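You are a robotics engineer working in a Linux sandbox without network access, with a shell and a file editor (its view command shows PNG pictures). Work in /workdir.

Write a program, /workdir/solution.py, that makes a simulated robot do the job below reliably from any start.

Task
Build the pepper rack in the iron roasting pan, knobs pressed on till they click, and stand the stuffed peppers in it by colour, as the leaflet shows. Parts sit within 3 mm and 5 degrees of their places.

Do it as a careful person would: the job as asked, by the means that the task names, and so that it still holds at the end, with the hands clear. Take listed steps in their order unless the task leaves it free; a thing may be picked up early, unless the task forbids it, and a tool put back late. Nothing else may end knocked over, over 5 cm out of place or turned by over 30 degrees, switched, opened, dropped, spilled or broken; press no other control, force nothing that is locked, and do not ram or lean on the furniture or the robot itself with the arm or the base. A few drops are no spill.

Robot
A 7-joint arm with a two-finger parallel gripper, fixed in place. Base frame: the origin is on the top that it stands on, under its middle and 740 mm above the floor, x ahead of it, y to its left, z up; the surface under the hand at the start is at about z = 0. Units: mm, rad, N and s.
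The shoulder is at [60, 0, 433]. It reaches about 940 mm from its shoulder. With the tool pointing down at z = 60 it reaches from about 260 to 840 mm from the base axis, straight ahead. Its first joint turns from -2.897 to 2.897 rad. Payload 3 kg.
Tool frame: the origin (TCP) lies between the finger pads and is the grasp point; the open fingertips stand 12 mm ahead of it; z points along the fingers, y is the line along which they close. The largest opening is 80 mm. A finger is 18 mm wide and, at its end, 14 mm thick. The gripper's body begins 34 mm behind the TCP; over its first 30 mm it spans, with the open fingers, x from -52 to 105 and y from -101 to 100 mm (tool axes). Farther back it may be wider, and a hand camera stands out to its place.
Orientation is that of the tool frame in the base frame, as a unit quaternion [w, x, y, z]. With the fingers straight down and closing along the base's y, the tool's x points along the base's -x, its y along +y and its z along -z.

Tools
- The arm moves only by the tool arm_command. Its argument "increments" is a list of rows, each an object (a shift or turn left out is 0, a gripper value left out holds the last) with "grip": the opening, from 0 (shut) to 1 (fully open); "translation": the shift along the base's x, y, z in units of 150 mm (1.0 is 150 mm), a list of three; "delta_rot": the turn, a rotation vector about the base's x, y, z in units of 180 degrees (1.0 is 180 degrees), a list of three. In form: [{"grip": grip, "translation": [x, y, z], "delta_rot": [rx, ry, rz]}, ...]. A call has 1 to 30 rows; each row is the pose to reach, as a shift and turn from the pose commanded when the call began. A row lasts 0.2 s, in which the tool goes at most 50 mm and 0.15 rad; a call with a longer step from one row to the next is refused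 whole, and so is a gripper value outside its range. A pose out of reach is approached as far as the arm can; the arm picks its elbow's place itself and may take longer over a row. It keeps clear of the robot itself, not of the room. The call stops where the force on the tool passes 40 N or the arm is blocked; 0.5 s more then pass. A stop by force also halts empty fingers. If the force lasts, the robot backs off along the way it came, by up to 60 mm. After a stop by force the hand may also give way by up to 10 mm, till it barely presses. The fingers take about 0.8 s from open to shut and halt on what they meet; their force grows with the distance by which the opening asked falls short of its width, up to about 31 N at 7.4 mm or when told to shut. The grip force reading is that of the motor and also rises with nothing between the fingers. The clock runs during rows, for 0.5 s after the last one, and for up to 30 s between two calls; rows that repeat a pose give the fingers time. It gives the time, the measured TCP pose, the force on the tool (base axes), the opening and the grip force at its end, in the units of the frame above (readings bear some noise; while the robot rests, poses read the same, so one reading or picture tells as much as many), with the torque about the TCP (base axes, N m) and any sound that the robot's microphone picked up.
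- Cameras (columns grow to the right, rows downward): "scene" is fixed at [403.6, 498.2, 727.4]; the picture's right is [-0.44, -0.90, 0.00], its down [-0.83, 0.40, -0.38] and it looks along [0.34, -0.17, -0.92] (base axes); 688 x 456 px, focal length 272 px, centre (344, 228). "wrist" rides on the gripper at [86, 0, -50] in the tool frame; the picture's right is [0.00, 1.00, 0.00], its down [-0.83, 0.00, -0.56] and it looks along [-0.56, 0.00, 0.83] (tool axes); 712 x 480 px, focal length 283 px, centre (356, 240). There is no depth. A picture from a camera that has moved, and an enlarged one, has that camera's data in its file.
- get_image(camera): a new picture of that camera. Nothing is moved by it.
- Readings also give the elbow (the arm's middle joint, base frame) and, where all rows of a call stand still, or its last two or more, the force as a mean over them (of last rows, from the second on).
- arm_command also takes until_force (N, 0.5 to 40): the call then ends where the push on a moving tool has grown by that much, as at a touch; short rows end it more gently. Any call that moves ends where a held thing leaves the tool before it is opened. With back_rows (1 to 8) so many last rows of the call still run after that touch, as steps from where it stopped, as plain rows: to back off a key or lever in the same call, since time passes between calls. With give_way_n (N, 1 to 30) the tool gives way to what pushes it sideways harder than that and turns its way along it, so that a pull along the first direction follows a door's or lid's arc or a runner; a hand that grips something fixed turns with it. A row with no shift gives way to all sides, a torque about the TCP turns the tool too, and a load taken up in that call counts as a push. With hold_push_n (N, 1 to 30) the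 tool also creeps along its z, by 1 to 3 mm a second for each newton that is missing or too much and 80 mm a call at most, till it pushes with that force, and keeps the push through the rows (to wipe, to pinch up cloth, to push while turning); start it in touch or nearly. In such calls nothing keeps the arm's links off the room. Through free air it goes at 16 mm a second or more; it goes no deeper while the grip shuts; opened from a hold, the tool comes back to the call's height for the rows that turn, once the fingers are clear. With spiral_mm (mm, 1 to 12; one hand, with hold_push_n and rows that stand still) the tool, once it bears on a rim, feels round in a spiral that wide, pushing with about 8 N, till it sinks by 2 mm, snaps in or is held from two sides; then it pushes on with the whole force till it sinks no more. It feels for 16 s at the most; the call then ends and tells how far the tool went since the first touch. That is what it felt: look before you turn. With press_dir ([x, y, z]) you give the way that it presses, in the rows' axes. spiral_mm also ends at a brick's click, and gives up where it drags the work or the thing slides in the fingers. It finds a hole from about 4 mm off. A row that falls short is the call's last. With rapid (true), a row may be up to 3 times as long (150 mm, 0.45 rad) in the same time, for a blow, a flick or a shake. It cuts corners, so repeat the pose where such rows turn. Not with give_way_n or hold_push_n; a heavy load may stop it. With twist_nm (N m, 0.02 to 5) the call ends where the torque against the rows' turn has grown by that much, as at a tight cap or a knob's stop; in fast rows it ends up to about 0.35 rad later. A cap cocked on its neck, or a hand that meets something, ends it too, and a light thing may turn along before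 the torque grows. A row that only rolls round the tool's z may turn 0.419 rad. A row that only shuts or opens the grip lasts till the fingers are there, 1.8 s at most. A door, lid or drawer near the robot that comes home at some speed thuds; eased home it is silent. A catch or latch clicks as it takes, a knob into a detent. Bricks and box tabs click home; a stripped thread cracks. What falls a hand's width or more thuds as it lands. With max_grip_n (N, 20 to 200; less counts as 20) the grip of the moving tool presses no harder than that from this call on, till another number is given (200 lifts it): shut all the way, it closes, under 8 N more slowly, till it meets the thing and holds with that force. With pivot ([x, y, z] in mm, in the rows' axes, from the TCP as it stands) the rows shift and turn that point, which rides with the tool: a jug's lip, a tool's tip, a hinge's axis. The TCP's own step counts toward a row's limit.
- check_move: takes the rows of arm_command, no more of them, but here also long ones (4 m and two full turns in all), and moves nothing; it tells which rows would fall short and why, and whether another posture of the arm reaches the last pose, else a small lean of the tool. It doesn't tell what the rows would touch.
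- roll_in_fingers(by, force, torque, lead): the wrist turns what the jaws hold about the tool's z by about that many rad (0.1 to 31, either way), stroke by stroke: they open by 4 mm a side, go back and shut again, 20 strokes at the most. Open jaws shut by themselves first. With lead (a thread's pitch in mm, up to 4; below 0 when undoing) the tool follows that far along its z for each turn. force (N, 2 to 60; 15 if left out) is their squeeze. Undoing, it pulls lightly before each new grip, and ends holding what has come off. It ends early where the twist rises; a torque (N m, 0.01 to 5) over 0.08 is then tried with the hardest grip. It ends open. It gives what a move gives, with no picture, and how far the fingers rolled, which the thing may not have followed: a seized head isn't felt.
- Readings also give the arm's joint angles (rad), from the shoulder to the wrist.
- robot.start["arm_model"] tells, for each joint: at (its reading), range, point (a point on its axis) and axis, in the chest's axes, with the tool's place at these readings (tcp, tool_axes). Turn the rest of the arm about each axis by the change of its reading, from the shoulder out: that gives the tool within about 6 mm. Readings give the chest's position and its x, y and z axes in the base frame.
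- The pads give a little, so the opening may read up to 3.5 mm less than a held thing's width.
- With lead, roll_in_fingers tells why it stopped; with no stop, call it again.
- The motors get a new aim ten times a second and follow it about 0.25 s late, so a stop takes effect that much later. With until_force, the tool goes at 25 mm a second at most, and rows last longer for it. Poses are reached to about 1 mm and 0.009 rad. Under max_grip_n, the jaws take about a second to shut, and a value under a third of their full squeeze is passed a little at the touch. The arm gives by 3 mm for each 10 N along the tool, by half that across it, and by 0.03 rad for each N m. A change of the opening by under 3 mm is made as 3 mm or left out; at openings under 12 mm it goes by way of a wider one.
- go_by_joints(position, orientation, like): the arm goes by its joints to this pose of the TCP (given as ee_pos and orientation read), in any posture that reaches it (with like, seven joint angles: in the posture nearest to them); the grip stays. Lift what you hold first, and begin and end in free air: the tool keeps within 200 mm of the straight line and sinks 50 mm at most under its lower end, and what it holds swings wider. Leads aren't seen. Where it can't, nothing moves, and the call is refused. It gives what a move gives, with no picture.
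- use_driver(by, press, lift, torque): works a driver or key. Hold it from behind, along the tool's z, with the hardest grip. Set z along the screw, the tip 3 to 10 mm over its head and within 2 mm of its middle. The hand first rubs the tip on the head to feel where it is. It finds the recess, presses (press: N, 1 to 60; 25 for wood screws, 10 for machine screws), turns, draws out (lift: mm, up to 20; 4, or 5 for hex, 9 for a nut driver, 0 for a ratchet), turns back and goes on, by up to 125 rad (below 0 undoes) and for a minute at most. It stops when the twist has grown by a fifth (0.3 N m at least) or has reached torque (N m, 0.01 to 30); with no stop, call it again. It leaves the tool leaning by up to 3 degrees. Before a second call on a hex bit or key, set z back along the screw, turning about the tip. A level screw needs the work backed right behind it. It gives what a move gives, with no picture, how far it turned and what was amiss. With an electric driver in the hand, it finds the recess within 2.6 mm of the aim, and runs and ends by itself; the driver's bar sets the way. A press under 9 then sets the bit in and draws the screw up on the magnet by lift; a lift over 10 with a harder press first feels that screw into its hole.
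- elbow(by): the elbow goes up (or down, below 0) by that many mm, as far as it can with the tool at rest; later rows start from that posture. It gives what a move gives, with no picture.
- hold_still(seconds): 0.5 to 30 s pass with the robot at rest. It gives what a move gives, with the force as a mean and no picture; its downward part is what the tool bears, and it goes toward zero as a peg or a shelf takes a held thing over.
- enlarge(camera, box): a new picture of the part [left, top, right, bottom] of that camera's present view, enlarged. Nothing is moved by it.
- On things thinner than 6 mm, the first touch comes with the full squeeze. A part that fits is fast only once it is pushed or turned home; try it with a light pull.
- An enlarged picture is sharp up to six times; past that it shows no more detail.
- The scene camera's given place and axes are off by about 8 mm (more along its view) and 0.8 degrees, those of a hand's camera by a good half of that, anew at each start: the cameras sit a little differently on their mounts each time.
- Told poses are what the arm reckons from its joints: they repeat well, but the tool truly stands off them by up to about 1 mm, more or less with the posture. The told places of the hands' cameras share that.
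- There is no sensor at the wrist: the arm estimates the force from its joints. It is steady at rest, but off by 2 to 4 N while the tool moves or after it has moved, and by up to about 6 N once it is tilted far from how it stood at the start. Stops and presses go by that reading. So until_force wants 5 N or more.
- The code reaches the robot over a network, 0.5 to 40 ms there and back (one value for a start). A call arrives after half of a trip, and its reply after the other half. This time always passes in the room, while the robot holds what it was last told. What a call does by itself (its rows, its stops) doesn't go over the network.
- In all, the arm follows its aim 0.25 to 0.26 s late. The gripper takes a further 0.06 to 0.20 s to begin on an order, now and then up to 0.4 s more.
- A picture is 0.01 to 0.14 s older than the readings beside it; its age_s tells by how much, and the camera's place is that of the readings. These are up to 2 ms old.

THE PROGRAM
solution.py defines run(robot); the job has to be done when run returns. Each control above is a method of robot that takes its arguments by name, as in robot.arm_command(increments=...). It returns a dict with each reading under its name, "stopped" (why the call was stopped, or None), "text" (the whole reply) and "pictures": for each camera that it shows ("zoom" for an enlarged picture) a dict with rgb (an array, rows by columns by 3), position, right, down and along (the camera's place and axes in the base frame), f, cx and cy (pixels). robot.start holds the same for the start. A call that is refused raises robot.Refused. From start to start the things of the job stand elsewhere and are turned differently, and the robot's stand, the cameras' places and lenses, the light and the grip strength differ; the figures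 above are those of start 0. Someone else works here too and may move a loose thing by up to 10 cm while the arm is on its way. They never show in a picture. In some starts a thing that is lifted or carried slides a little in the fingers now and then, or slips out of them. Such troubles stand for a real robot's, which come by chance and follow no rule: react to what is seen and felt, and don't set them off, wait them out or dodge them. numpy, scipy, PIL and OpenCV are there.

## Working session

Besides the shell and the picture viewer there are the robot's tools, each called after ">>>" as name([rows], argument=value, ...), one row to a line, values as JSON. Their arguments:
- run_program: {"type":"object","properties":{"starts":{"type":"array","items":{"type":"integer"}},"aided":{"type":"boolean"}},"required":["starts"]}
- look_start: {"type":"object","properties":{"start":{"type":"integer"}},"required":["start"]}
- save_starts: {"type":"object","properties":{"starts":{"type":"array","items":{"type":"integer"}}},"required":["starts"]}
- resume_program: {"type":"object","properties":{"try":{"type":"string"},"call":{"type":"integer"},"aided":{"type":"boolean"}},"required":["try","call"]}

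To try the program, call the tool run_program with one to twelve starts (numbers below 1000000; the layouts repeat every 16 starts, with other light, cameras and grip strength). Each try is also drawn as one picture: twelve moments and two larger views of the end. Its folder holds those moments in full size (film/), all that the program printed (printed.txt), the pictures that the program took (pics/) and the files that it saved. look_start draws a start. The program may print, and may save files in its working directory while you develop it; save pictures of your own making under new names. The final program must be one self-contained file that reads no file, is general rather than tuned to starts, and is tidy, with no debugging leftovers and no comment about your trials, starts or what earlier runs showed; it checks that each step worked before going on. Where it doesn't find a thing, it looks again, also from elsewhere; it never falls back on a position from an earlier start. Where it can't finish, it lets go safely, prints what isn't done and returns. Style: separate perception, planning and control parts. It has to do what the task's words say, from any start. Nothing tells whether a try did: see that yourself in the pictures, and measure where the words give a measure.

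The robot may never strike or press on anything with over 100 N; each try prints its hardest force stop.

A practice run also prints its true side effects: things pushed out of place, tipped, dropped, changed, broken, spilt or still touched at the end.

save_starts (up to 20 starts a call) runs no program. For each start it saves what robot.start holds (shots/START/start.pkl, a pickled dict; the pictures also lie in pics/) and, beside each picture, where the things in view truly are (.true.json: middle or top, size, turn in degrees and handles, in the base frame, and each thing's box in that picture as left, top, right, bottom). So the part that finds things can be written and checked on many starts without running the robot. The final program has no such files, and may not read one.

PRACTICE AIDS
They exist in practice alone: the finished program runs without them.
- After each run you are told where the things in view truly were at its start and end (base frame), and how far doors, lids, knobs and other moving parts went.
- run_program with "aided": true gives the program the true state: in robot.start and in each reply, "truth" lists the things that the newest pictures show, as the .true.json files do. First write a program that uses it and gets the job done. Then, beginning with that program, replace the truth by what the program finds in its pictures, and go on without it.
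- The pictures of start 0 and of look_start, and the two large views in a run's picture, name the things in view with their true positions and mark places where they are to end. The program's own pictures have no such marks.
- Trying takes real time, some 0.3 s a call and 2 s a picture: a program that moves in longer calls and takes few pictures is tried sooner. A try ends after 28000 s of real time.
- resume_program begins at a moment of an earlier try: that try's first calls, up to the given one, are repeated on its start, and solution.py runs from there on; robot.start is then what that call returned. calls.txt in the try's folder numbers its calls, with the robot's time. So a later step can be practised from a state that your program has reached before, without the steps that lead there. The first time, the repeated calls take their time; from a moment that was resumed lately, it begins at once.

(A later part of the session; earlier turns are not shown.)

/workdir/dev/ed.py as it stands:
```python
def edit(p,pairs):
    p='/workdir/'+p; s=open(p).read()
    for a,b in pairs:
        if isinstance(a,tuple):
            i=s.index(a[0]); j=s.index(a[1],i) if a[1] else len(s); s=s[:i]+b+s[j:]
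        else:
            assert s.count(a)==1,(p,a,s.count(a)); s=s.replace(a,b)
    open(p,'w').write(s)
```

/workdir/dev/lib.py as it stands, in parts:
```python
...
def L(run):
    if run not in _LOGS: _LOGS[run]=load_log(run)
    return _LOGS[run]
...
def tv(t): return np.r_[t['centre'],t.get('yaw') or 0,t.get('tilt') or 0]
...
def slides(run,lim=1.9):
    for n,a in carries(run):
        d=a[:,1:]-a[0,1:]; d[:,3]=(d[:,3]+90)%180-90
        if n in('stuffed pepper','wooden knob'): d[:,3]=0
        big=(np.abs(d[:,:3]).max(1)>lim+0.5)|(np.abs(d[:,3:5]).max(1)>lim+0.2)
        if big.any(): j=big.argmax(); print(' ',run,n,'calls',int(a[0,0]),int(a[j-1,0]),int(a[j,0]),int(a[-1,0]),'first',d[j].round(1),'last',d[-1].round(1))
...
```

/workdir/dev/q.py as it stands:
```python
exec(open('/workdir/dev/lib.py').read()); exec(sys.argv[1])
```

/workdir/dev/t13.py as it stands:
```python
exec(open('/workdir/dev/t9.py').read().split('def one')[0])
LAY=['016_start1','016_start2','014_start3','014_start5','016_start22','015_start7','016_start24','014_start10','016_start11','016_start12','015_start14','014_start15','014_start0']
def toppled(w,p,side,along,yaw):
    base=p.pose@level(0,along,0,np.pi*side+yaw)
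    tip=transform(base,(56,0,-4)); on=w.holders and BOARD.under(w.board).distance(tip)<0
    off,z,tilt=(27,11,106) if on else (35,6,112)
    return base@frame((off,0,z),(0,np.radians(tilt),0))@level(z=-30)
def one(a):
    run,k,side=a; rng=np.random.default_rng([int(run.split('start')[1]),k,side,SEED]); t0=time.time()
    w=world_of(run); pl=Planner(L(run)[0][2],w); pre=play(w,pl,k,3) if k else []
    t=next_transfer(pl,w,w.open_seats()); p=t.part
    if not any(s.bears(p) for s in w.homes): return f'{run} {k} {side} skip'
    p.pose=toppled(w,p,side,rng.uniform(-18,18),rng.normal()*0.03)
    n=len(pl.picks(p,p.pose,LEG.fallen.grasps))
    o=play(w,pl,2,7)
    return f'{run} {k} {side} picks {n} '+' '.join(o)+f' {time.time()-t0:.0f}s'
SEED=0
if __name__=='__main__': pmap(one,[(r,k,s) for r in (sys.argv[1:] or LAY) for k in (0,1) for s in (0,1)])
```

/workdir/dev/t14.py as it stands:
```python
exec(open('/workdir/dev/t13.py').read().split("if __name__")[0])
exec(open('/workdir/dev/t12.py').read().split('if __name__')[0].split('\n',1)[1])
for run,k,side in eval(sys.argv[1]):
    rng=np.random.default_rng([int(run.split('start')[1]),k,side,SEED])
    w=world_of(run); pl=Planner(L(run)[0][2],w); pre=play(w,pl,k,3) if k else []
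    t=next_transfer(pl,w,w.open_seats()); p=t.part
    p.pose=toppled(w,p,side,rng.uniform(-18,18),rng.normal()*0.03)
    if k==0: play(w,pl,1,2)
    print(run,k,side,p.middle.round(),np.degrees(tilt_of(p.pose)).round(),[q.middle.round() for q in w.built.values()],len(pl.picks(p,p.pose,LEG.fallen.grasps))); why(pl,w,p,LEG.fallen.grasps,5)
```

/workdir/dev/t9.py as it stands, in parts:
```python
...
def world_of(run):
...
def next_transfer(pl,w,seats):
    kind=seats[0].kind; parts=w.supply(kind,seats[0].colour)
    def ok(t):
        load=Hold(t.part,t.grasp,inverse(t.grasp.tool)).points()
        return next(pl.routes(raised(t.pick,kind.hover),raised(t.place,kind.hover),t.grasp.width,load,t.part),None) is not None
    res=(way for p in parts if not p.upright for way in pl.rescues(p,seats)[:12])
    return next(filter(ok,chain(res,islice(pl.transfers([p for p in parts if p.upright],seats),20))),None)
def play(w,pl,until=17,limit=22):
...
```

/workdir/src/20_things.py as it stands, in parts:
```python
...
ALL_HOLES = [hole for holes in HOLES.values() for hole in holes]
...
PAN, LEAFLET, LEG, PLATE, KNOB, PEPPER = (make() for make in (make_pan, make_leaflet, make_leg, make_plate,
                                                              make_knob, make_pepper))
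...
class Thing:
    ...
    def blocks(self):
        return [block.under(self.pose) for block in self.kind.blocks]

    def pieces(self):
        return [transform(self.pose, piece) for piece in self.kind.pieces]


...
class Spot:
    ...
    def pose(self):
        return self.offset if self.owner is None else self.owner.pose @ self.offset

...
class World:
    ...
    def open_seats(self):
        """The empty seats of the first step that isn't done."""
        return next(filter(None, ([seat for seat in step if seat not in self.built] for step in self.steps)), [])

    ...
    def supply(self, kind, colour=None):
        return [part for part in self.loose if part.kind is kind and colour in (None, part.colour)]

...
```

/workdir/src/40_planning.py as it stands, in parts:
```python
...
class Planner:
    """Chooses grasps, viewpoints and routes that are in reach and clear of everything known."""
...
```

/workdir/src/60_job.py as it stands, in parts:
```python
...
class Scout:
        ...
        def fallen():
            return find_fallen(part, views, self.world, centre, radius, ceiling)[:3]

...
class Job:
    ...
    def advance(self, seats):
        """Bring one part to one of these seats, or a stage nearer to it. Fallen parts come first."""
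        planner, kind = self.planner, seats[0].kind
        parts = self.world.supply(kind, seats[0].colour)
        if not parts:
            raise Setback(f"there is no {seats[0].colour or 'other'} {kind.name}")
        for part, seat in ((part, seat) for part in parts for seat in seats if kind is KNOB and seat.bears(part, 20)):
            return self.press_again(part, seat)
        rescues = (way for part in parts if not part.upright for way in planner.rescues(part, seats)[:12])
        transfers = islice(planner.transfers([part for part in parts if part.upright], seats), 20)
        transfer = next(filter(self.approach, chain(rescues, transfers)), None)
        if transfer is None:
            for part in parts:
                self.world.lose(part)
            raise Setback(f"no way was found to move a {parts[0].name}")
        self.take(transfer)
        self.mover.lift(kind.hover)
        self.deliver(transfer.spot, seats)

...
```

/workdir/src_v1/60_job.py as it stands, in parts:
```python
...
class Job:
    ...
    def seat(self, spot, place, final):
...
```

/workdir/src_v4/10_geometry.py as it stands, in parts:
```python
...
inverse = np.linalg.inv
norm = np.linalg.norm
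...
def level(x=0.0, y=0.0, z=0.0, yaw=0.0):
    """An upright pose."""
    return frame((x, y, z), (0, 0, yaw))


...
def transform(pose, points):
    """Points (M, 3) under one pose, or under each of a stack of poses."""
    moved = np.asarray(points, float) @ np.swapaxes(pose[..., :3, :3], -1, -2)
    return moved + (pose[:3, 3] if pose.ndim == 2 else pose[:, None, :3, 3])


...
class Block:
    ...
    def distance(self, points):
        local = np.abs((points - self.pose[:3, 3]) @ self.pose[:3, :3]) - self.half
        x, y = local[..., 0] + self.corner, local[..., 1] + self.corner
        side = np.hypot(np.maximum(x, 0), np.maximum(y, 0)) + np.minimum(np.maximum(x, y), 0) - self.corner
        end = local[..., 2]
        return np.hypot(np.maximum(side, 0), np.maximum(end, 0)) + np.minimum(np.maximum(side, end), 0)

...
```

```bash
cd /workdir; OMP_NUM_THREADS=1 python dev/t14.py "[('014_start5',1,1)]" | cut -c1-200; cat > /tmp/a.py <<'E'
exec(open('/workdir/dev/t13.py').read().split("if __name__")[0])
run,k,side='014_start5',1,1
rng=np.random.default_rng([int(run.split('start')[1]),k,side,SEED])
w=world_of(run); pl=Planner(L(run)[0][2],w); pre=play(w,pl,k,3)
t=next_transfer(pl,w,w.open_seats()); p=t.part
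p.pose=toppled(w,p,side,rng.uniform(-18,18),rng.normal()*0.03)
P=np.concatenate(p.pieces()); print([b.distance(P).min().round(1) for b in w.pan.blocks()])
for r in LAY:
    w=world_of(r); pl=Planner(L(r)[0][2],w); t=next_transfer(pl,w,w.open_seats())
    print(r,[round(float(norm(transform(inverse(w.pan.pose),l.middle)[0]))) for l in w.supply(LEG)],'first',round(float(norm(t.part.middle-w.pan.middle))),'seat dist to board',round(float(norm(t.spot.pose[:2,3]-w.board[:2,3]))), [round(float(norm(s.pose[:2,3]-w.board[:2,3]))) for s in w.steps[0]],round(t.cost,1))
E
OMP_NUM_THREADS=1 python /tmp/a.py
```

```text
014_start5 1 1 [249. -90.  14.] 112.0 [array([282., 186.,  35.])] 0
   g[  9. -38.  19.] w40 head/lean/roll [215.  -0.  13.] fing -1.9 pan2 hand 9.3 stand0 strain [inf inf]
   g[  9. -20.  19.] w40 head/lean/roll [212.  -0.  13.] fing -2.2 pan2 hand 18.1 pan3 strain [inf 0.5]
   g[ 11. -38.  18.] w40 head/lean/roll [215.  15.  13.] fing -2.3 pan2 hand 12.1 plate2 strain [0.1 1.2]
   g[ 11. -38.  18.] w40 head/lean/roll [215.  -0.  13.] fing -2.5 pan2 hand 9.3 stand0 strain [inf inf]
   g[ 13. -38.  18.] w40 head/lean/roll [ 35. -30. -13.] fing -2.6 pan3 hand 10.2 stand0 strain [0. 1.]
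[np.float64(-1.1), np.float64(56.5), np.float64(-1.3), np.float64(21.2), np.float64(237.7)]
016_start1 [205, 275] first 277 seat dist to board 439 [232, 439] 4.8
016_start2 [210, 280] first 214 seat dist to board 441 [234, 441] 6.3
014_start3 [98, 98] first 322 seat dist to board 345 [345, 378] 6.1
014_start5 [197, 267] first 273 seat dist to board 429 [214, 429] 4.8
016_start22 [188, 257] first 200 seat dist to board 430 [209, 430] 3.8
015_start7 [214, 284] first 287 seat dist to board 447 [236, 447] 5.1
016_start24 [293, 224] first 231 seat dist to board 455 [237, 455] 3.9
014_start10 [201, 271, 201] first 204 seat dist to board 437 [227, 437] 3.1
016_start11 [135, 119] first 304 seat dist to board 359 [360, 359] 3.2
016_start12 [211, 280] first 239 seat dist to board 439 [213, 439] 5.1
015_start14 [207, 277] first 283 seat dist to board 448 [231, 448] 4.8
014_start15 [275, 205] first 281 seat dist to board 434 [219, 434] 6.9
014_start0 [215, 285] first 219 seat dist to board 446 [234, 446] 3.8
```

```bash
cd /workdir; cat > /tmp/e.py <<'E'
exec(open('dev/ed.py').read())
edit('src/60_job.py',[
('''        rescues = (way for part in parts if not part.upright for way in planner.rescues(part, seats)[:12])
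        transfers = islice(planner.transfers([part for part in parts if part.upright], seats), 20)
''','''        fallen = [part for part in parts if not part.upright]
        aloof = [max(seats, key=lambda seat: norm(seat.pose[:3, 3] - fallen[0].middle))] if fallen else seats
        rescues = (way for part in fallen for way in planner.rescues(part, seats)[:12])
        transfers = islice(planner.transfers([part for part in parts if part.upright], aloof), 20)
'''),
])
E
python /tmp/e.py; ./mk.sh dev/hooks.py dev/spy.py
```

```text
2063 solution.py
```

>>> run_program(starts=[96,97,98,99,100,101,102,103,104,105,106,107], aided=true)

```text
start 96: the program ran to its end; ended at 578 s after 474 calls; force stops 0; side effects: none; picture: runs/021_start96/film.png
truly, at the start (base frame, mm): iron roasting pan middle [543.0, 153.0, 10.0], turned -136.0 degrees; rack leg middle [361.0, 28.0, 38.0], turned -135.0 degrees; rack leg middle [312.0, -22.0, 38.0], turned -135.0 degrees; holed plate middle [393.0, -153.0, 29.0], turned -135.0 degrees; stuffed pepper middle [763.0, 438.0, 40.0], turned -135.0 degrees; stuffed pepper middle [763.0, 358.0, 40.0], turned -135.0 degrees; stuffed pepper middle [684.0, 279.0, 40.0], turned -135.0 degrees; stuffed pepper middle [763.0, 279.0, 40.0], turned -135.0 degrees; stuffed pepper middle [723.0, 398.0, 40.0], turned -135.0 degrees; stuffed pepper middle [644.0, 319.0, 40.0], turned -135.0 degrees; stuffed pepper middle [842.0, 358.0, 40.0], turned -135.0 degrees; stuffed pepper middle [723.0, 319.0, 40.0], turned -135.0 degrees; stuffed pepper middle [684.0, 358.0, 40.0], turned -135.0 degrees; stuffed pepper middle [803.0, 398.0, 40.0], turned -135.0 degrees; stuffed pepper middle [723.0, 240.0, 40.0], turned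 -135.0 degrees; wooden knob middle [275.0, -76.0, 24.0], turned -110.0 degrees
truly, at the end (base frame, mm): iron roasting pan middle [543.0, 153.0, 10.0], turned -136.0 degrees; holed plate middle [542.0, 154.0, 52.0], turned -136.0 degrees; stuffed pepper middle [628.0, 174.0, 40.0], turned 14.0 degrees; stuffed pepper middle [565.0, 237.0, 40.0], turned 149.0 degrees; stuffed pepper middle [456.0, 134.0, 40.0], turned -31.0 degrees; stuffed pepper middle [518.0, 70.0, 40.0], turned 164.0 degrees; stuffed pepper middle [529.0, 202.0, 40.0], turned 179.0 degrees; stuffed pepper middle [554.0, 106.0, 40.0], turned -1.0 degrees; stuffed pepper middle [590.0, 138.0, 40.0], turned -16.0 degrees; stuffed pepper middle [494.0, 167.0, 40.0], turned 179.0 degrees; stuffed pepper middle [576.0, 188.0, 40.0], turned -121.0 degrees; stuffed pepper middle [505.0, 119.0, 40.0], turned 59.0 degrees; stuffed pepper middle [542.0, 155.0, 40.0], turned -121.0 degrees; wooden knob middle [460.0, 74.0, 64.0], turned -81.0 degrees; wooden knob middle [624.0, 232.0, 64.0], turned -121.0 degrees; rack leaflet middle [788.0, -7.0, 133.0], turned -125.0 degrees
cpu 62 calls 475 [473] The rack is built and the peppers stand in it.

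start 97: the program ran to its end; ended at 538 s after 482 calls; force stops 0; side effects: none; picture: runs/021_start97/film.png
truly, at the start (base frame, mm): iron roasting pan middle [278.0, -95.0, 10.0], turned -137.0 degrees; rack leg middle [114.0, -220.0, 38.0], turned -135.0 degrees; rack leg middle [64.0, -269.0, 38.0], turned -135.0 degrees; holed plate middle [146.0, -400.0, 29.0], turned -135.0 degrees; stuffed pepper middle [516.0, 190.0, 40.0], turned -135.0 degrees; stuffed pepper middle [516.0, 111.0, 40.0], turned -135.0 degrees; stuffed pepper middle [436.0, 32.0, 40.0], turned -135.0 degrees; stuffed pepper middle [515.0, 32.0, 40.0], turned -135.0 degrees; stuffed pepper middle [476.0, 151.0, 40.0], turned -135.0 degrees; stuffed pepper middle [397.0, 71.0, 40.0], turned -135.0 degrees; stuffed pepper middle [595.0, 111.0, 40.0], turned -135.0 degrees; stuffed pepper middle [476.0, 71.0, 40.0], turned -135.0 degrees; stuffed pepper middle [436.0, 111.0, 40.0], turned -135.0 degrees; stuffed pepper middle [555.0, 150.0, 40.0], turned -135.0 degrees; stuffed pepper middle [476.0, -8.0, 40.0], turned -135.0 degrees; wooden knob middle [28.0, -337.0, 24.0], turned 25.0 degrees
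truly, at the end (base frame, mm): iron roasting pan middle [278.0, -95.0, 10.0], turned -137.0 degrees; rack leg middle [195.0, -173.0, 35.0], turned -137.0 degrees; holed plate middle [279.0, -95.0, 52.0], turned -137.0 degrees; stuffed pepper middle [363.0, -77.0, 40.0], turned 148.0 degrees; stuffed pepper middle [194.0, -115.0, 40.0], turned 163.0 degrees; stuffed pepper middle [254.0, -180.0, 40.0], turned 178.0 degrees; stuffed pepper middle [303.0, -10.0, 40.0], turned 171.0 degrees; stuffed pepper middle [327.0, -110.0, 40.0], turned -170.0 degrees; stuffed pepper middle [290.0, -145.0, 40.0], turned -167.0 degrees; stuffed pepper middle [268.0, -46.0, 40.0], turned 163.0 degrees; stuffed pepper middle [231.0, -80.0, 40.0], turned -167.0 degrees; stuffed pepper middle [316.0, -60.0, 40.0], turned -137.0 degrees; stuffed pepper middle [241.0, -128.0, 40.0], turned -173.0 degrees; stuffed pepper middle [278.0, -95.0, 40.0], turned -137.0 degrees; wooden knob middle [362.0, -17.0, 64.0], turned 114.0 degrees; wooden knob middle [195.0, -173.0, 64.0], turned -148.0 degrees
cpu 60 calls 483 [481] The rack is built and the peppers stand in it.

start 98: the program ran to its end; ended at 637 s after 527 calls; force stops 0; side effects: none; picture: runs/021_start98/film.png
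truly, at the start (base frame, mm): iron roasting pan middle [396.0, 0.0, 10.0], turned -141.0 degrees; rack leg middle [217.0, -113.0, 38.0], turned -138.0 degrees; rack leg middle [165.0, -160.0, 38.0], turned -138.0 degrees; holed plate middle [239.0, -295.0, 29.0], turned -138.0 degrees; stuffed pepper middle [622.0, 296.0, 40.0], turned -135.0 degrees; stuffed pepper middle [622.0, 217.0, 40.0], turned -135.0 degrees; stuffed pepper middle [542.0, 138.0, 40.0], turned -135.0 degrees; stuffed pepper middle [622.0, 138.0, 40.0], turned -135.0 degrees; stuffed pepper middle [582.0, 257.0, 40.0], turned -135.0 degrees; stuffed pepper middle [503.0, 177.0, 40.0], turned -135.0 degrees; stuffed pepper middle [701.0, 217.0, 40.0], turned -135.0 degrees; stuffed pepper middle [582.0, 177.0, 40.0], turned -135.0 degrees; stuffed pepper middle [542.0, 217.0, 40.0], turned -135.0 degrees; stuffed pepper middle [661.0, 257.0, 40.0], turned -135.0 degrees; stuffed pepper middle [582.0, 98.0, 40.0], turned -135.0 degrees; wooden knob middle [105.0, -225.0, 24.0], turned -76.0 degrees
truly, at the end (base frame, mm): iron roasting pan middle [396.0, 0.0, 10.0], turned -141.0 degrees; rack leg middle [308.0, -71.0, 35.0], turned -141.0 degrees; holed plate middle [397.0, 0.0, 52.0], turned -141.0 degrees; stuffed pepper middle [313.0, -13.0, 40.0], turned 144.0 degrees; stuffed pepper middle [484.0, 13.0, 40.0], turned 159.0 degrees; stuffed pepper middle [368.0, -83.0, 40.0], turned 159.0 degrees; stuffed pepper middle [427.0, 79.0, 40.0], turned 159.0 degrees; stuffed pepper middle [445.0, -20.0, 40.0], turned 173.0 degrees; stuffed pepper middle [406.0, -52.0, 40.0], turned 174.0 degrees; stuffed pepper middle [351.0, 18.0, 40.0], turned 162.0 degrees; stuffed pepper middle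 [390.0, 49.0, 40.0], turned 174.0 degrees; stuffed pepper middle [398.0, 0.0, 40.0], turned -142.0 degrees; stuffed pepper middle [436.0, 31.0, 40.0], turned -127.0 degrees; stuffed pepper middle [360.0, -31.0, 40.0], turned -148.0 degrees; wooden knob middle [308.0, -71.0, 64.0], turned -23.0 degrees; wooden knob middle [486.0, 71.0, 64.0], turned -88.0 degrees
cpu 82 calls 528 [526] The rack is built and the peppers stand in it.

start 99: the program ran to its end; ended at 527 s after 468 calls; force stops 0; side effects: none; picture: runs/021_start99/film.png
truly, at the start (base frame, mm): iron roasting pan middle [373.0, -78.0, 10.0], turned 135.0 degrees; rack leg middle [136.0, -172.0, 38.0], turned -135.0 degrees; rack leg middle [86.0, -222.0, 38.0], turned -135.0 degrees; holed plate middle [167.0, -353.0, 29.0], turned -135.0 degrees; stuffed pepper middle [551.0, 225.0, 40.0], turned -135.0 degrees; stuffed pepper middle [551.0, 146.0, 40.0], turned -135.0 degrees; stuffed pepper middle [472.0, 67.0, 40.0], turned -135.0 degrees; stuffed pepper middle [551.0, 67.0, 40.0], turned -135.0 degrees; stuffed pepper middle [511.0, 186.0, 40.0], turned -135.0 degrees; stuffed pepper middle [432.0, 107.0, 40.0], turned -135.0 degrees; stuffed pepper middle [630.0, 146.0, 40.0], turned -135.0 degrees; stuffed pepper middle [511.0, 107.0, 40.0], turned -135.0 degrees; stuffed pepper middle [472.0, 146.0, 40.0], turned -135.0 degrees; stuffed pepper middle [590.0, 186.0, 40.0], turned -135.0 degrees; stuffed pepper middle [511.0, 27.0, 40.0], turned -135.0 degrees; wooden knob middle [37.0, -271.0, 24.0], turned 45.0 degrees
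truly, at the end (base frame, mm): iron roasting pan middle [373.0, -78.0, 10.0], turned 135.0 degrees; holed plate middle [372.0, -77.0, 52.0], turned -46.0 degrees; stuffed pepper middle [288.0, -54.0, 40.0], turned -121.0 degrees; stuffed pepper middle [353.0, 8.0, 40.0], turned -106.0 degrees; stuffed pepper middle [393.0, -162.0, 40.0], turned -106.0 degrees; stuffed pepper middle [456.0, -101.0, 40.0], turned -106.0 degrees; stuffed pepper middle [421.0, -64.0, 40.0], turned -91.0 degrees; stuffed pepper middle [386.0, -28.0, 40.0], turned -91.0 degrees; stuffed pepper middle [323.0, -89.0, 40.0], turned -106.0 degrees; stuffed pepper middle [359.0, -125.0, 40.0], turned -91.0 degrees; stuffed pepper middle [372.0, -78.0, 40.0], turned -151.0 degrees; stuffed pepper middle [407.0, -113.0, 40.0], turned -151.0 degrees; stuffed pepper middle [338.0, -41.0, 40.0], turned -151.0 degrees; wooden knob middle [293.0, 4.0, 64.0], turned 89.0 degrees; wooden knob middle [452.0, -159.0, 64.0], turned 134.0 degrees; rack leaflet middle [495.0, -315.0, 133.0], turned -134.0 degrees
cpu 60 calls 469 [467] The rack is built and the peppers stand in it.

start 100: the program ran to its end; ended at 579 s after 481 calls; force stops 0; side effects: none; picture: runs/021_start100/film.png
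truly, at the start (base frame, mm): iron roasting pan middle [531.0, 133.0, 10.0], turned -140.0 degrees; rack leg middle [361.0, 28.0, 38.0], turned -135.0 degrees; rack leg middle [312.0, -22.0, 38.0], turned -135.0 degrees; holed plate middle [393.0, -153.0, 29.0], turned -135.0 degrees; stuffed pepper middle [763.0, 438.0, 40.0], turned -135.0 degrees; stuffed pepper middle [763.0, 358.0, 40.0], turned -135.0 degrees; stuffed pepper middle [684.0, 279.0, 40.0], turned -135.0 degrees; stuffed pepper middle [763.0, 279.0, 40.0], turned -135.0 degrees; stuffed pepper middle [723.0, 398.0, 40.0], turned -135.0 degrees; stuffed pepper middle [644.0, 319.0, 40.0], turned -135.0 degrees; stuffed pepper middle [842.0, 358.0, 40.0], turned -135.0 degrees; stuffed pepper middle [723.0, 319.0, 40.0], turned -135.0 degrees; stuffed pepper middle [684.0, 358.0, 40.0], turned -135.0 degrees; stuffed pepper middle [803.0, 398.0, 40.0], turned -135.0 degrees; stuffed pepper middle [723.0, 240.0, 40.0], turned -135.0 degrees; wooden knob middle [304.0, -76.0, 24.0], turned 85.0 degrees
truly, at the end (base frame, mm): iron roasting pan middle [532.0, 133.0, 10.0], turned -140.0 degrees; holed plate middle [531.0, 132.0, 52.0], turned -140.0 degrees; stuffed pepper middle [619.0, 146.0, 40.0], turned 10.0 degrees; stuffed pepper middle [502.0, 51.0, 40.0], turned 145.0 degrees; stuffed pepper middle [561.0, 214.0, 40.0], turned 145.0 degrees; stuffed pepper middle [445.0, 119.0, 40.0], turned -20.0 degrees; stuffed pepper middle [522.0, 184.0, 40.0], turned 174.0 degrees; stuffed pepper middle [483.0, 151.0, 40.0], turned -5.0 degrees; stuffed pepper middle [577.0, 115.0, 40.0], turned 40.0 degrees; stuffed pepper middle [541.0, 83.0, 40.0], turned -5.0 degrees; stuffed pepper middle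 [569.0, 166.0, 40.0], turned -125.0 degrees; stuffed pepper middle [491.0, 101.0, 40.0], turned 55.0 degrees; stuffed pepper middle [531.0, 133.0, 40.0], turned -125.0 degrees; wooden knob middle [619.0, 206.0, 64.0], turned 35.0 degrees; wooden knob middle [444.0, 61.0, 64.0], turned 63.0 degrees; rack leaflet middle [789.0, -5.0, 133.0], turned -128.0 degrees
cpu 62 calls 482 [322] Setback: the green pepper did not go home.|[480] The rack is built and the peppers stand in it.

start 101: the program ran to its end; ended at 521 s after 459 calls; force stops 0; side effects: none; picture: runs/021_start101/film.png
truly, at the start (base frame, mm): iron roasting pan middle [283.0, 72.0, 10.0], turned -89.0 degrees; rack leg middle [236.0, -125.0, 38.0], turned -90.0 degrees; rack leg middle [236.0, -195.0, 38.0], turned -90.0 degrees; holed plate middle [386.0, -230.0, 29.0], turned -90.0 degrees; stuffed pepper middle [230.0, 449.0, 40.0], turned -90.0 degrees; stuffed pepper middle [286.0, 393.0, 40.0], turned -90.0 degrees; stuffed pepper middle [286.0, 281.0, 40.0], turned -90.0 degrees; stuffed pepper middle [342.0, 337.0, 40.0], turned -90.0 degrees; stuffed pepper middle [230.0, 393.0, 40.0], turned -90.0 degrees; stuffed pepper middle [230.0, 281.0, 40.0], turned -90.0 degrees; stuffed pepper middle [342.0, 449.0, 40.0], turned -90.0 degrees; stuffed pepper middle [286.0, 337.0, 40.0], turned -90.0 degrees; stuffed pepper middle [230.0, 337.0, 40.0], turned -90.0 degrees; stuffed pepper middle [286.0, 449.0, 40.0], turned -90.0 degrees; stuffed pepper middle [342.0, 281.0, 40.0], turned -90.0 degrees; wooden knob middle [236.0, -265.0, 24.0], turned 90.0 degrees
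truly, at the end (base frame, mm): iron roasting pan middle [283.0, 72.0, 10.0], turned -89.0 degrees; rack leg middle [286.0, -41.0, 35.0], turned -89.0 degrees; holed plate middle [285.0, 72.0, 52.0], turned -89.0 degrees; stuffed pepper middle [242.0, -3.0, 40.0], turned -165.0 degrees; stuffed pepper middle [240.0, 147.0, 40.0], turned -149.0 degrees; stuffed pepper middle [329.0, 148.0, 40.0], turned -134.0 degrees; stuffed pepper middle [330.0, -2.0, 40.0], turned -134.0 degrees; stuffed pepper middle [329.0, 97.0, 40.0], turned -144.0 degrees; stuffed pepper middle [329.0, 49.0, 40.0], turned -119.0 degrees; stuffed pepper middle [242.0, 97.0, 40.0], turned -146.0 degrees; stuffed pepper middle [241.0, 47.0, 40.0], turned -119.0 degrees; stuffed pepper middle [284.0, 123.0, 40.0], turned -89.0 degrees; stuffed pepper middle [285.0, 22.0, 40.0], turned -134.0 degrees; stuffed pepper middle [284.0, 74.0, 40.0], turned -89.0 degrees; wooden knob middle [282.0, 187.0, 64.0], turned -164.0 degrees; wooden knob middle [286.0, -41.0, 64.0], turned -11.0 degrees
cpu 58 calls 460 [458] The rack is built and the peppers stand in it.

start 102: the program ran to its end; ended at 554 s after 454 calls; force stops 0; side effects: none; picture: runs/021_start102/film.png
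truly, at the start (base frame, mm): iron roasting pan middle [528.0, 138.0, 10.0], turned -128.0 degrees; rack leg middle [361.0, 28.0, 38.0], turned -135.0 degrees; rack leg middle [312.0, -22.0, 38.0], turned -135.0 degrees; holed plate middle [393.0, -153.0, 29.0], turned -135.0 degrees; stuffed pepper middle [763.0, 438.0, 40.0], turned -135.0 degrees; stuffed pepper middle [763.0, 358.0, 40.0], turned -135.0 degrees; stuffed pepper middle [684.0, 279.0, 40.0], turned -135.0 degrees; stuffed pepper middle [763.0, 279.0, 40.0], turned -135.0 degrees; stuffed pepper middle [723.0, 398.0, 40.0], turned -135.0 degrees; stuffed pepper middle [644.0, 319.0, 40.0], turned -135.0 degrees; stuffed pepper middle [842.0, 358.0, 40.0], turned -135.0 degrees; stuffed pepper middle [723.0, 319.0, 40.0], turned -135.0 degrees; stuffed pepper middle [684.0, 358.0, 40.0], turned -135.0 degrees; stuffed pepper middle [803.0, 398.0, 40.0], turned -135.0 degrees; stuffed pepper middle [723.0, 240.0, 40.0], turned -135.0 degrees; wooden knob middle [266.0, -115.0, 24.0], turned 17.0 degrees
truly, at the end (base frame, mm): iron roasting pan middle [528.0, 138.0, 10.0], turned -128.0 degrees; rack leg middle [458.0, 48.0, 35.0], turned -128.0 degrees; holed plate middle [528.0, 137.0, 52.0], turned -128.0 degrees; stuffed pepper middle [611.0, 169.0, 40.0], turned 7.0 degrees; stuffed pepper middle [517.0, 51.0, 40.0], turned -98.0 degrees; stuffed pepper middle [540.0, 224.0, 40.0], turned 157.0 degrees; stuffed pepper middle [448.0, 105.0, 40.0], turned 172.0 degrees; stuffed pepper middle [510.0, 184.0, 40.0], turned -173.0 degrees; stuffed pepper middle [579.0, 130.0, 40.0], turned -173.0 degrees; stuffed pepper middle [479.0, 145.0, 40.0], turned -23.0 degrees; stuffed pepper middle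 [547.0, 91.0, 40.0], turned -173.0 degrees; stuffed pepper middle [498.0, 98.0, 40.0], turned -128.0 degrees; stuffed pepper middle [528.0, 138.0, 40.0], turned 67.0 degrees; stuffed pepper middle [560.0, 177.0, 40.0], turned -113.0 degrees; wooden knob middle [458.0, 48.0, 64.0], turned 54.0 degrees; wooden knob middle [598.0, 227.0, 64.0], turned 96.0 degrees
cpu 60 calls 455 [453] The rack is built and the peppers stand in it.

start 103: the program ran to its end; ended at 545 s after 478 calls; force stops 0; side effects: none; picture: runs/021_start103/film.png
truly, at the start (base frame, mm): iron roasting pan middle [325.0, -58.0, 10.0], turned -136.0 degrees; rack leg middle [149.0, -185.0, 38.0], turned -135.0 degrees; rack leg middle [100.0, -234.0, 38.0], turned -135.0 degrees; holed plate middle [181.0, -365.0, 29.0], turned -135.0 degrees; stuffed pepper middle [551.0, 226.0, 40.0], turned -135.0 degrees; stuffed pepper middle [551.0, 146.0, 40.0], turned -135.0 degrees; stuffed pepper middle [472.0, 67.0, 40.0], turned -135.0 degrees; stuffed pepper middle [551.0, 67.0, 40.0], turned -135.0 degrees; stuffed pepper middle [511.0, 186.0, 40.0], turned -135.0 degrees; stuffed pepper middle [432.0, 107.0, 40.0], turned -135.0 degrees; stuffed pepper middle [630.0, 146.0, 40.0], turned -135.0 degrees; stuffed pepper middle [511.0, 107.0, 40.0], turned -135.0 degrees; stuffed pepper middle [472.0, 146.0, 40.0], turned -135.0 degrees; stuffed pepper middle [590.0, 186.0, 40.0], turned -135.0 degrees; stuffed pepper middle [511.0, 28.0, 40.0], turned -135.0 degrees; wooden knob middle [50.0, -284.0, 24.0], turned 45.0 degrees
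truly, at the end (base frame, mm): iron roasting pan middle [325.0, -58.0, 10.0], turned -136.0 degrees; rack leg middle [243.0, -137.0, 35.0], turned -136.0 degrees; holed plate middle [325.0, -57.0, 52.0], turned -136.0 degrees; stuffed pepper middle [242.0, -77.0, 40.0], turned 179.0 degrees; stuffed pepper middle [303.0, -141.0, 40.0], turned 164.0 degrees; stuffed pepper middle [411.0, -37.0, 40.0], turned 164.0 degrees; stuffed pepper middle [349.0, 27.0, 40.0], turned 164.0 degrees; stuffed pepper middle [338.0, -105.0, 40.0], turned -166.0 degrees; stuffed pepper middle [374.0, -71.0, 40.0], turned -166.0 degrees; stuffed pepper middle [313.0, -10.0, 40.0], turned -150.0 degrees; stuffed pepper middle [278.0, -44.0, 40.0], turned 180.0 degrees; stuffed pepper middle [361.0, -23.0, 40.0], turned -135.0 degrees; stuffed pepper middle [327.0, -58.0, 40.0], turned -136.0 degrees; stuffed pepper middle [290.0, -93.0, 40.0], turned -150.0 degrees; wooden knob middle [243.0, -137.0, 64.0], turned 89.0 degrees; wooden knob middle [407.0, 22.0, 64.0], turned 151.0 degrees
cpu 67 calls 479 [477] The rack is built and the peppers stand in it.

start 104: the program ran to its end; ended at 569 s after 481 calls; force stops 0; side effects: none; picture: runs/021_start104/film.png
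truly, at the start (base frame, mm): iron roasting pan middle [555.0, 148.0, 10.0], turned -136.0 degrees; rack leg middle [357.0, 29.0, 38.0], turned -137.0 degrees; rack leg middle [306.0, -19.0, 38.0], turned -137.0 degrees; holed plate middle [383.0, -152.0, 29.0], turned -137.0 degrees; stuffed pepper middle [763.0, 438.0, 40.0], turned -135.0 degrees; stuffed pepper middle [763.0, 359.0, 40.0], turned -135.0 degrees; stuffed pepper middle [684.0, 279.0, 40.0], turned -135.0 degrees; stuffed pepper middle [763.0, 279.0, 40.0], turned -135.0 degrees; stuffed pepper middle [723.0, 398.0, 40.0], turned -135.0 degrees; stuffed pepper middle [644.0, 319.0, 40.0], turned -135.0 degrees; stuffed pepper middle [842.0, 359.0, 40.0], turned -135.0 degrees; stuffed pepper middle [723.0, 319.0, 40.0], turned -135.0 degrees; stuffed pepper middle [684.0, 359.0, 40.0], turned -135.0 degrees; stuffed pepper middle [803.0, 398.0, 40.0], turned -135.0 degrees; stuffed pepper middle [723.0, 240.0, 40.0], turned -135.0 degrees; wooden knob middle [255.0, -67.0, 24.0], turned 43.0 degrees
truly, at the end (base frame, mm): iron roasting pan middle [555.0, 148.0, 10.0], turned -136.0 degrees; holed plate middle [555.0, 148.0, 52.0], turned -136.0 degrees; stuffed pepper middle [639.0, 168.0, 40.0], turned 13.0 degrees; stuffed pepper middle [578.0, 232.0, 40.0], turned 74.0 degrees; stuffed pepper middle [470.0, 130.0, 40.0], turned -31.0 degrees; stuffed pepper middle [532.0, 65.0, 40.0], turned 164.0 degrees; stuffed pepper middle [543.0, 197.0, 40.0], turned 179.0 degrees; stuffed pepper middle [568.0, 100.0, 40.0], turned 179.0 degrees; stuffed pepper middle [604.0, 134.0, 40.0], turned -32.0 degrees; stuffed pepper middle [506.0, 163.0, 40.0], turned 179.0 degrees; stuffed pepper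 middle [591.0, 183.0, 40.0], turned -122.0 degrees; stuffed pepper middle [519.0, 114.0, 40.0], turned 59.0 degrees; stuffed pepper middle [555.0, 149.0, 40.0], turned -121.0 degrees; wooden knob middle [473.0, 69.0, 64.0], turned 73.0 degrees; wooden knob middle [637.0, 227.0, 64.0], turned 106.0 degrees; rack leaflet middle [805.0, 21.0, 133.0], turned -129.0 degrees
cpu 62 calls 482 [480] The rack is built and the peppers stand in it.

start 105: the program ran to its end; ended at 583 s after 486 calls; force stops 0; side effects: none; picture: runs/021_start105/film.png
truly, at the start (base frame, mm): iron roasting pan middle [542.0, 134.0, 10.0], turned -141.0 degrees; rack leg middle [350.0, 44.0, 38.0], turned -135.0 degrees; rack leg middle [301.0, -6.0, 38.0], turned -135.0 degrees; holed plate middle [381.0, -137.0, 29.0], turned -135.0 degrees; stuffed pepper middle [763.0, 438.0, 40.0], turned -135.0 degrees; stuffed pepper middle [763.0, 359.0, 40.0], turned -135.0 degrees; stuffed pepper middle [684.0, 279.0, 40.0], turned -135.0 degrees; stuffed pepper middle [763.0, 279.0, 40.0], turned -135.0 degrees; stuffed pepper middle [723.0, 398.0, 40.0], turned -135.0 degrees; stuffed pepper middle [644.0, 319.0, 40.0], turned -135.0 degrees; stuffed pepper middle [842.0, 359.0, 40.0], turned -135.0 degrees; stuffed pepper middle [723.0, 319.0, 40.0], turned -135.0 degrees; stuffed pepper middle [684.0, 359.0, 40.0], turned -135.0 degrees; stuffed pepper middle [803.0, 398.0, 40.0], turned -135.0 degrees; stuffed pepper middle [723.0, 240.0, 40.0], turned -135.0 degrees; wooden knob middle [263.0, -76.0, 24.0], turned -24.0 degrees
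truly, at the end (base frame, mm): iron roasting pan middle [543.0, 134.0, 10.0], turned -141.0 degrees; holed plate middle [542.0, 134.0, 52.0], turned -141.0 degrees; stuffed pepper middle [627.0, 147.0, 40.0], turned 9.0 degrees; stuffed pepper middle [572.0, 215.0, 40.0], turned 54.0 degrees; stuffed pepper middle [455.0, 121.0, 40.0], turned -36.0 degrees; stuffed pepper middle [511.0, 52.0, 40.0], turned 160.0 degrees; stuffed pepper middle [589.0, 115.0, 40.0], turned 174.0 degrees; stuffed pepper middle [534.0, 184.0, 40.0], turned 174.0 degrees; stuffed pepper middle [493.0, 152.0, 40.0], turned -6.0 degrees; stuffed pepper middle [550.0, 84.0, 40.0], turned -6.0 degrees; stuffed pepper middle [581.0, 165.0, 40.0], turned -111.0 degrees; stuffed pepper middle [503.0, 102.0, 40.0], turned 55.0 degrees; stuffed pepper middle [541.0, 134.0, 40.0], turned -126.0 degrees; wooden knob middle [455.0, 61.0, 64.0], turned 0.0 degrees; wooden knob middle [631.0, 206.0, 64.0], turned -172.0 degrees; rack leaflet middle [799.0, 33.0, 133.0], turned -135.0 degrees
cpu 61 calls 487 [320] Setback: the green pepper did not go home.|[485] The rack is built and the peppers stand in it.

start 106: the program ran to its end; ended at 530 s after 453 calls; force stops 0; side effects: none; picture: runs/021_start106/film.png
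truly, at the start (base frame, mm): iron roasting pan middle [492.0, -109.0, 10.0], turned -46.0 degrees; rack leg middle [611.0, -273.0, 38.0], turned -46.0 degrees; rack leg middle [659.0, -323.0, 38.0], turned -46.0 degrees; holed plate middle [791.0, -243.0, 29.0], turned -46.0 degrees; stuffed pepper middle [199.0, 127.0, 40.0], turned -45.0 degrees; stuffed pepper middle [278.0, 127.0, 40.0], turned -45.0 degrees; stuffed pepper middle [357.0, 47.0, 40.0], turned -45.0 degrees; stuffed pepper middle [357.0, 127.0, 40.0], turned -45.0 degrees; stuffed pepper middle [238.0, 87.0, 40.0], turned -45.0 degrees; stuffed pepper middle [317.0, 8.0, 40.0], turned -45.0 degrees; stuffed pepper middle [278.0, 206.0, 40.0], turned -45.0 degrees; stuffed pepper middle [317.0, 87.0, 40.0], turned -45.0 degrees; stuffed pepper middle [278.0, 47.0, 40.0], turned -45.0 degrees; stuffed pepper middle [238.0, 166.0, 40.0], turned -45.0 degrees; stuffed pepper middle [397.0, 87.0, 40.0], turned -45.0 degrees; wooden knob middle [705.0, -407.0, 24.0], turned -170.0 degrees
truly, at the end (base frame, mm): iron roasting pan middle [492.0, -109.0, 10.0], turned -46.0 degrees; holed plate middle [492.0, -108.0, 52.0], turned -46.0 degrees; stuffed pepper middle [408.0, -84.0, 40.0], turned -31.0 degrees; stuffed pepper middle [471.0, -23.0, 40.0], turned -31.0 degrees; stuffed pepper middle [513.0, -192.0, 40.0], turned -16.0 degrees; stuffed pepper middle [576.0, -131.0, 40.0], turned -46.0 degrees; stuffed pepper middle [505.0, -59.0, 40.0], turned -75.0 degrees; stuffed pepper middle [541.0, -97.0, 40.0], turned -1.0 degrees; stuffed pepper middle [478.0, -158.0, 40.0], turned -46.0 degrees; stuffed pepper middle [443.0, -122.0, 40.0], turned 0.0 degrees; stuffed pepper middle [457.0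, -73.0, 40.0], turned -61.0 degrees; stuffed pepper middle [491.0, -109.0, 40.0], turned -106.0 degrees; stuffed pepper middle [526.0, -144.0, 40.0], turned -60.0 degrees; wooden knob middle [571.0, -191.0, 64.0], turned -156.0 degrees; wooden knob middle [413.0, -27.0, 64.0], turned 68.0 degrees; rack leaflet middle [720.0, 119.0, 133.0], turned -44.0 degrees
cpu 60 calls 454 [452] The rack is built and the peppers stand in it.

start 107: the program ran to its end; ended at 591 s after 525 calls; force stops 0; side effects: none; picture: runs/021_start107/film.png
truly, at the start (base frame, mm): iron roasting pan middle [304.0, 201.0, 10.0], turned -166.0 degrees; rack leg middle [236.0, -25.0, 38.0], turned -90.0 degrees; rack leg middle [236.0, -95.0, 38.0], turned -90.0 degrees; holed plate middle [386.0, -130.0, 29.0], turned -90.0 degrees; stuffed pepper middle [230.0, 549.0, 40.0], turned -90.0 degrees; stuffed pepper middle [286.0, 493.0, 40.0], turned -90.0 degrees; stuffed pepper middle [286.0, 381.0, 40.0], turned -90.0 degrees; stuffed pepper middle [342.0, 437.0, 40.0], turned -90.0 degrees; stuffed pepper middle [230.0, 493.0, 40.0], turned -90.0 degrees; stuffed pepper middle [230.0, 381.0, 40.0], turned -90.0 degrees; stuffed pepper middle [342.0, 549.0, 40.0], turned -90.0 degrees; stuffed pepper middle [286.0, 437.0, 40.0], turned -90.0 degrees; stuffed pepper middle [230.0, 437.0, 40.0], turned -90.0 degrees; stuffed pepper middle [286.0, 549.0, 40.0], turned -90.0 degrees; stuffed pepper middle [342.0, 381.0, 40.0], turned -90.0 degrees; wooden knob middle [236.0, -165.0, 24.0], turned 90.0 degrees
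truly, at the end (base frame, mm): iron roasting pan middle [304.0, 201.0, 10.0], turned -166.0 degrees; holed plate middle [305.0, 201.0, 52.0], turned 14.0 degrees; stuffed pepper middle [242.0, 141.0, 40.0], turned -122.0 degrees; stuffed pepper middle [388.0, 176.0, 40.0], turned -46.0 degrees; stuffed pepper middle [367.0, 262.0, 40.0], turned -46.0 degrees; stuffed pepper middle [221.0, 226.0, 40.0], turned -76.0 degrees; stuffed pepper middle [268.0, 238.0, 40.0], turned -31.0 degrees; stuffed pepper middle [318.0, 250.0, 40.0], turned -31.0 degrees; stuffed pepper middle [290.0, 153.0, 40.0], turned -46.0 degrees; stuffed pepper middle [339.0, 165.0, 40.0], turned -32.0 degrees; stuffed pepper middle [353.0, 213.0, 40.0], turned -106.0 degrees; stuffed pepper middle [306.0, 202.0, 40.0], turned -91.0 degrees; stuffed pepper middle [257.0, 191.0, 40.0], turned -91.0 degrees; wooden knob middle [193.0, 174.0, 64.0], turned 149.0 degrees; wooden knob middle [414.0, 228.0, 64.0], turned -22.0 degrees; rack leaflet middle [591.0, 182.0, 133.0], turned -92.0 degrees
cpu 64 calls 526 [186] Setback: the knob is not where it was.|[524] The rack is built and the peppers stand in it.
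```

```bash
cd /workdir; cat > dev/chk.py <<'E'
exec(open('/workdir/dev/lib.py').read())
def final(run):
    log=L(run); last={}
    T=[r['truth'] for n,k,r in log[-14:] if r.get('truth')]
    pan=next(tv(t) for ts in T[::-1] for t in ts if 'roasting' in t['name']); P=level(*pan[:2],0,np.radians(pan[3]))
    out={}
    for ts in T:
        for t in ts:
            p=tv(t); q=transform(inverse(P),p[:3])
            for name,seats,z in (('stuffed pepper',ALL_HOLES,40),('wooden knob',[(-114,0),(114,0)],64),('rack leg',[(-114,0),(114,0)],35),('holed plate',[(0,0)],51.5)):
                if t['name']==name:
                    s=min(seats,key=lambda s:norm(q[:2]-s)); out[name,s]=(norm(q[:2]-s),q[2]-z,p[4])
    s=''
    for name in ('holed plate','wooden knob','stuffed pepper'):
        a=np.array([v for (n,_),v in out.items() if n==name]); s+=f' | {name[-6:]} n{len(a)} xy {a[:,0].max():.1f} z {a[:,1].min():.1f}..{a[:,1].max():.1f} tilt {a[:,2].max():.0f}' if len(a) else ' | none'
    return run+s
if __name__=='__main__':
    for run in sorted(os.path.basename(p) for p in glob.glob(f'/workdir/runs/{sys.argv[1]}_*')):
        print(final(run)); slides(run,2.5)
E
python dev/chk.py 021 | cut -c1-200; python dev/q.py "print([t for t in L('021_start96')[-1][2]['truth'] if 'pepper' in t['name']][0])"
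```

```text
021_start100 |  plate n1 xy 1.4 z 0.5..0.5 tilt 0 | n knob n2 xy 1.4 z 0.0..0.0 tilt 0 | pepper n11 xy 2.7 z 0.0..0.0 tilt 0
  021_start100 stuffed pepper calls 216 225 226 226 first [-0.8  0.8 11.8  0.  -1.   0. ] last [-0.8  0.8 11.8  0.  -1.   0. ]
021_start101 |  plate n1 xy 2.0 z 0.5..0.5 tilt 0 | n knob n2 xy 1.4 z 0.0..0.0 tilt 0 | pepper n11 xy 3.5 z 0.0..0.0 tilt 0
  021_start101 stuffed pepper calls 237 246 247 247 first [-1.6 -0.6 12.1  0.   0.   0. ] last [-1.6 -0.6 12.1  0.   0.   0. ]
021_start102 |  plate n1 xy 1.0 z 0.5..0.5 tilt 0 | n knob n1 xy 0.2 z 0.0..0.0 tilt 0 | pepper n11 xy 2.4 z 0.0..0.0 tilt 0
  021_start102 stuffed pepper calls 223 233 234 234 first [-1.3  0.2 11.9  0.   0.  -0.1] last [-1.3  0.2 11.9  0.   0.  -0.1]
021_start103 |  plate n1 xy 1.0 z 0.5..0.5 tilt 0 | n knob n2 xy 0.8 z 0.0..0.0 tilt 0 | pepper n11 xy 2.1 z 0.0..0.0 tilt 2
  021_start103 stuffed pepper calls 228 237 238 238 first [-1.7 -0.3 11.9  0.   0.   0. ] last [-1.7 -0.3 11.9  0.   0.   0. ]
021_start104 |  plate n1 xy 0.0 z 0.5..0.5 tilt 0 | n knob n1 xy 0.2 z 0.0..0.0 tilt 0 | pepper n11 xy 2.5 z 0.0..0.0 tilt 0
  021_start104 stuffed pepper calls 216 225 226 226 first [ 0.2 -1.1 11.6  0.   0.   0. ] last [ 0.2 -1.1 11.6  0.   0.   0. ]
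021_start105 |  plate n1 xy 1.0 z 0.5..0.5 tilt 0 | n knob n2 xy 1.4 z 0.0..0.0 tilt 0 | pepper n11 xy 2.9 z 0.0..0.0 tilt 0
  021_start105 stuffed pepper calls 223 232 233 233 first [-0.1 -0.3 11.6  0.   0.   0. ] last [-0.1 -0.3 11.6  0.   0.   0. ]
021_start106 |  plate n1 xy 1.0 z 0.5..0.5 tilt 0 | n knob n2 xy 0.2 z 0.0..0.0 tilt 0 | pepper n11 xy 1.9 z 0.0..0.0 tilt 0
  021_start106 stuffed pepper calls 245 252 253 253 first [ 0.6 -0.2 12.   0.   0.  -0.3] last [ 0.6 -0.2 12.   0.   0.  -0.3]
021_start107 |  plate n1 xy 1.0 z 0.5..0.5 tilt 0 | n knob n2 xy 0.8 z 0.0..0.0 tilt 0 | pepper n11 xy 2.6 z 0.0..0.0 tilt 0
  021_start107 rack leg calls 87 91 95 102 first [ 4.3 -0.2  0.4  0.3 17.   0. ] last [-0.1  0.7 -0.1  0.3  0.   0. ]
  021_start107 stuffed pepper calls 302 311 312 312 first [-1.6  0.1 12.   0.  -1.   0. ] last [-1.6  0.1 12.   0.  -1.   0. ]
021_start96 |  plate n1 xy 1.4 z 0.5..0.5 tilt 0 | n knob n1 xy 1.0 z 0.0..0.0 tilt 0 | pepper n11 xy 3.0 z 0.0..0.0 tilt 0
  021_start96 stuffed pepper calls 218 227 228 228 first [ 0.  -0.3 11.9  0.   0.   0. ] last [ 0.  -0.3 11.9  0.   0.   0. ]
021_start97 |  plate n1 xy 1.0 z 0.5..0.5 tilt 0 | n knob n2 xy 0.7 z 0.0..0.0 tilt 0 | pepper n11 xy 1.9 z 0.0..0.0 tilt 0
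  021_start97 stuffed pepper calls 243 252 253 253 first [-0.1  0.2 12.2  0.  -1.   0. ] last [-0.1  0.2 12.2  0.  -1.   0. ]
021_start98 |  plate n1 xy 1.0 z 0.5..0.5 tilt 0 | n knob n2 xy 1.6 z 0.0..0.0 tilt 0 | pepper n11 xy 3.1 z 0.0..0.0 tilt 0
  021_start98 stuffed pepper calls 294 302 303 303 first [-1.9 -0.7 12.1  0.   0.   0. ] last [-1.9 -0.7 12.1  0.   0.   0. ]
021_start99 |  plate n1 xy 1.4 z 0.5..0.5 tilt 0 | n knob n2 xy 1.7 z 0.0..0.0 tilt 0 | pepper n11 xy 2.7 z 0.0..0.0 tilt 0
  021_start99 rack leg calls 52 57 61 66 first [ 1.7  0.  -0.1 -0.3  5.   0. ] last [-0.9  0.2  0.  -0.8  0.   0. ]
  021_start99 stuffed pepper calls 238 245 246 246 first [-0.7 -0.1 12.1  0.  -1.   0. ] last [-0.7 -0.1 12.1  0.  -1.   0. ]
{'name': 'stuffed pepper', 'centre': [628.0, 174.0, 40.0], 'size': [29.0, 27.0, 70.0], 'yaw': 14.0, 'tilt': 0, 'foot_top_z': [5.0, 75.0]}
```

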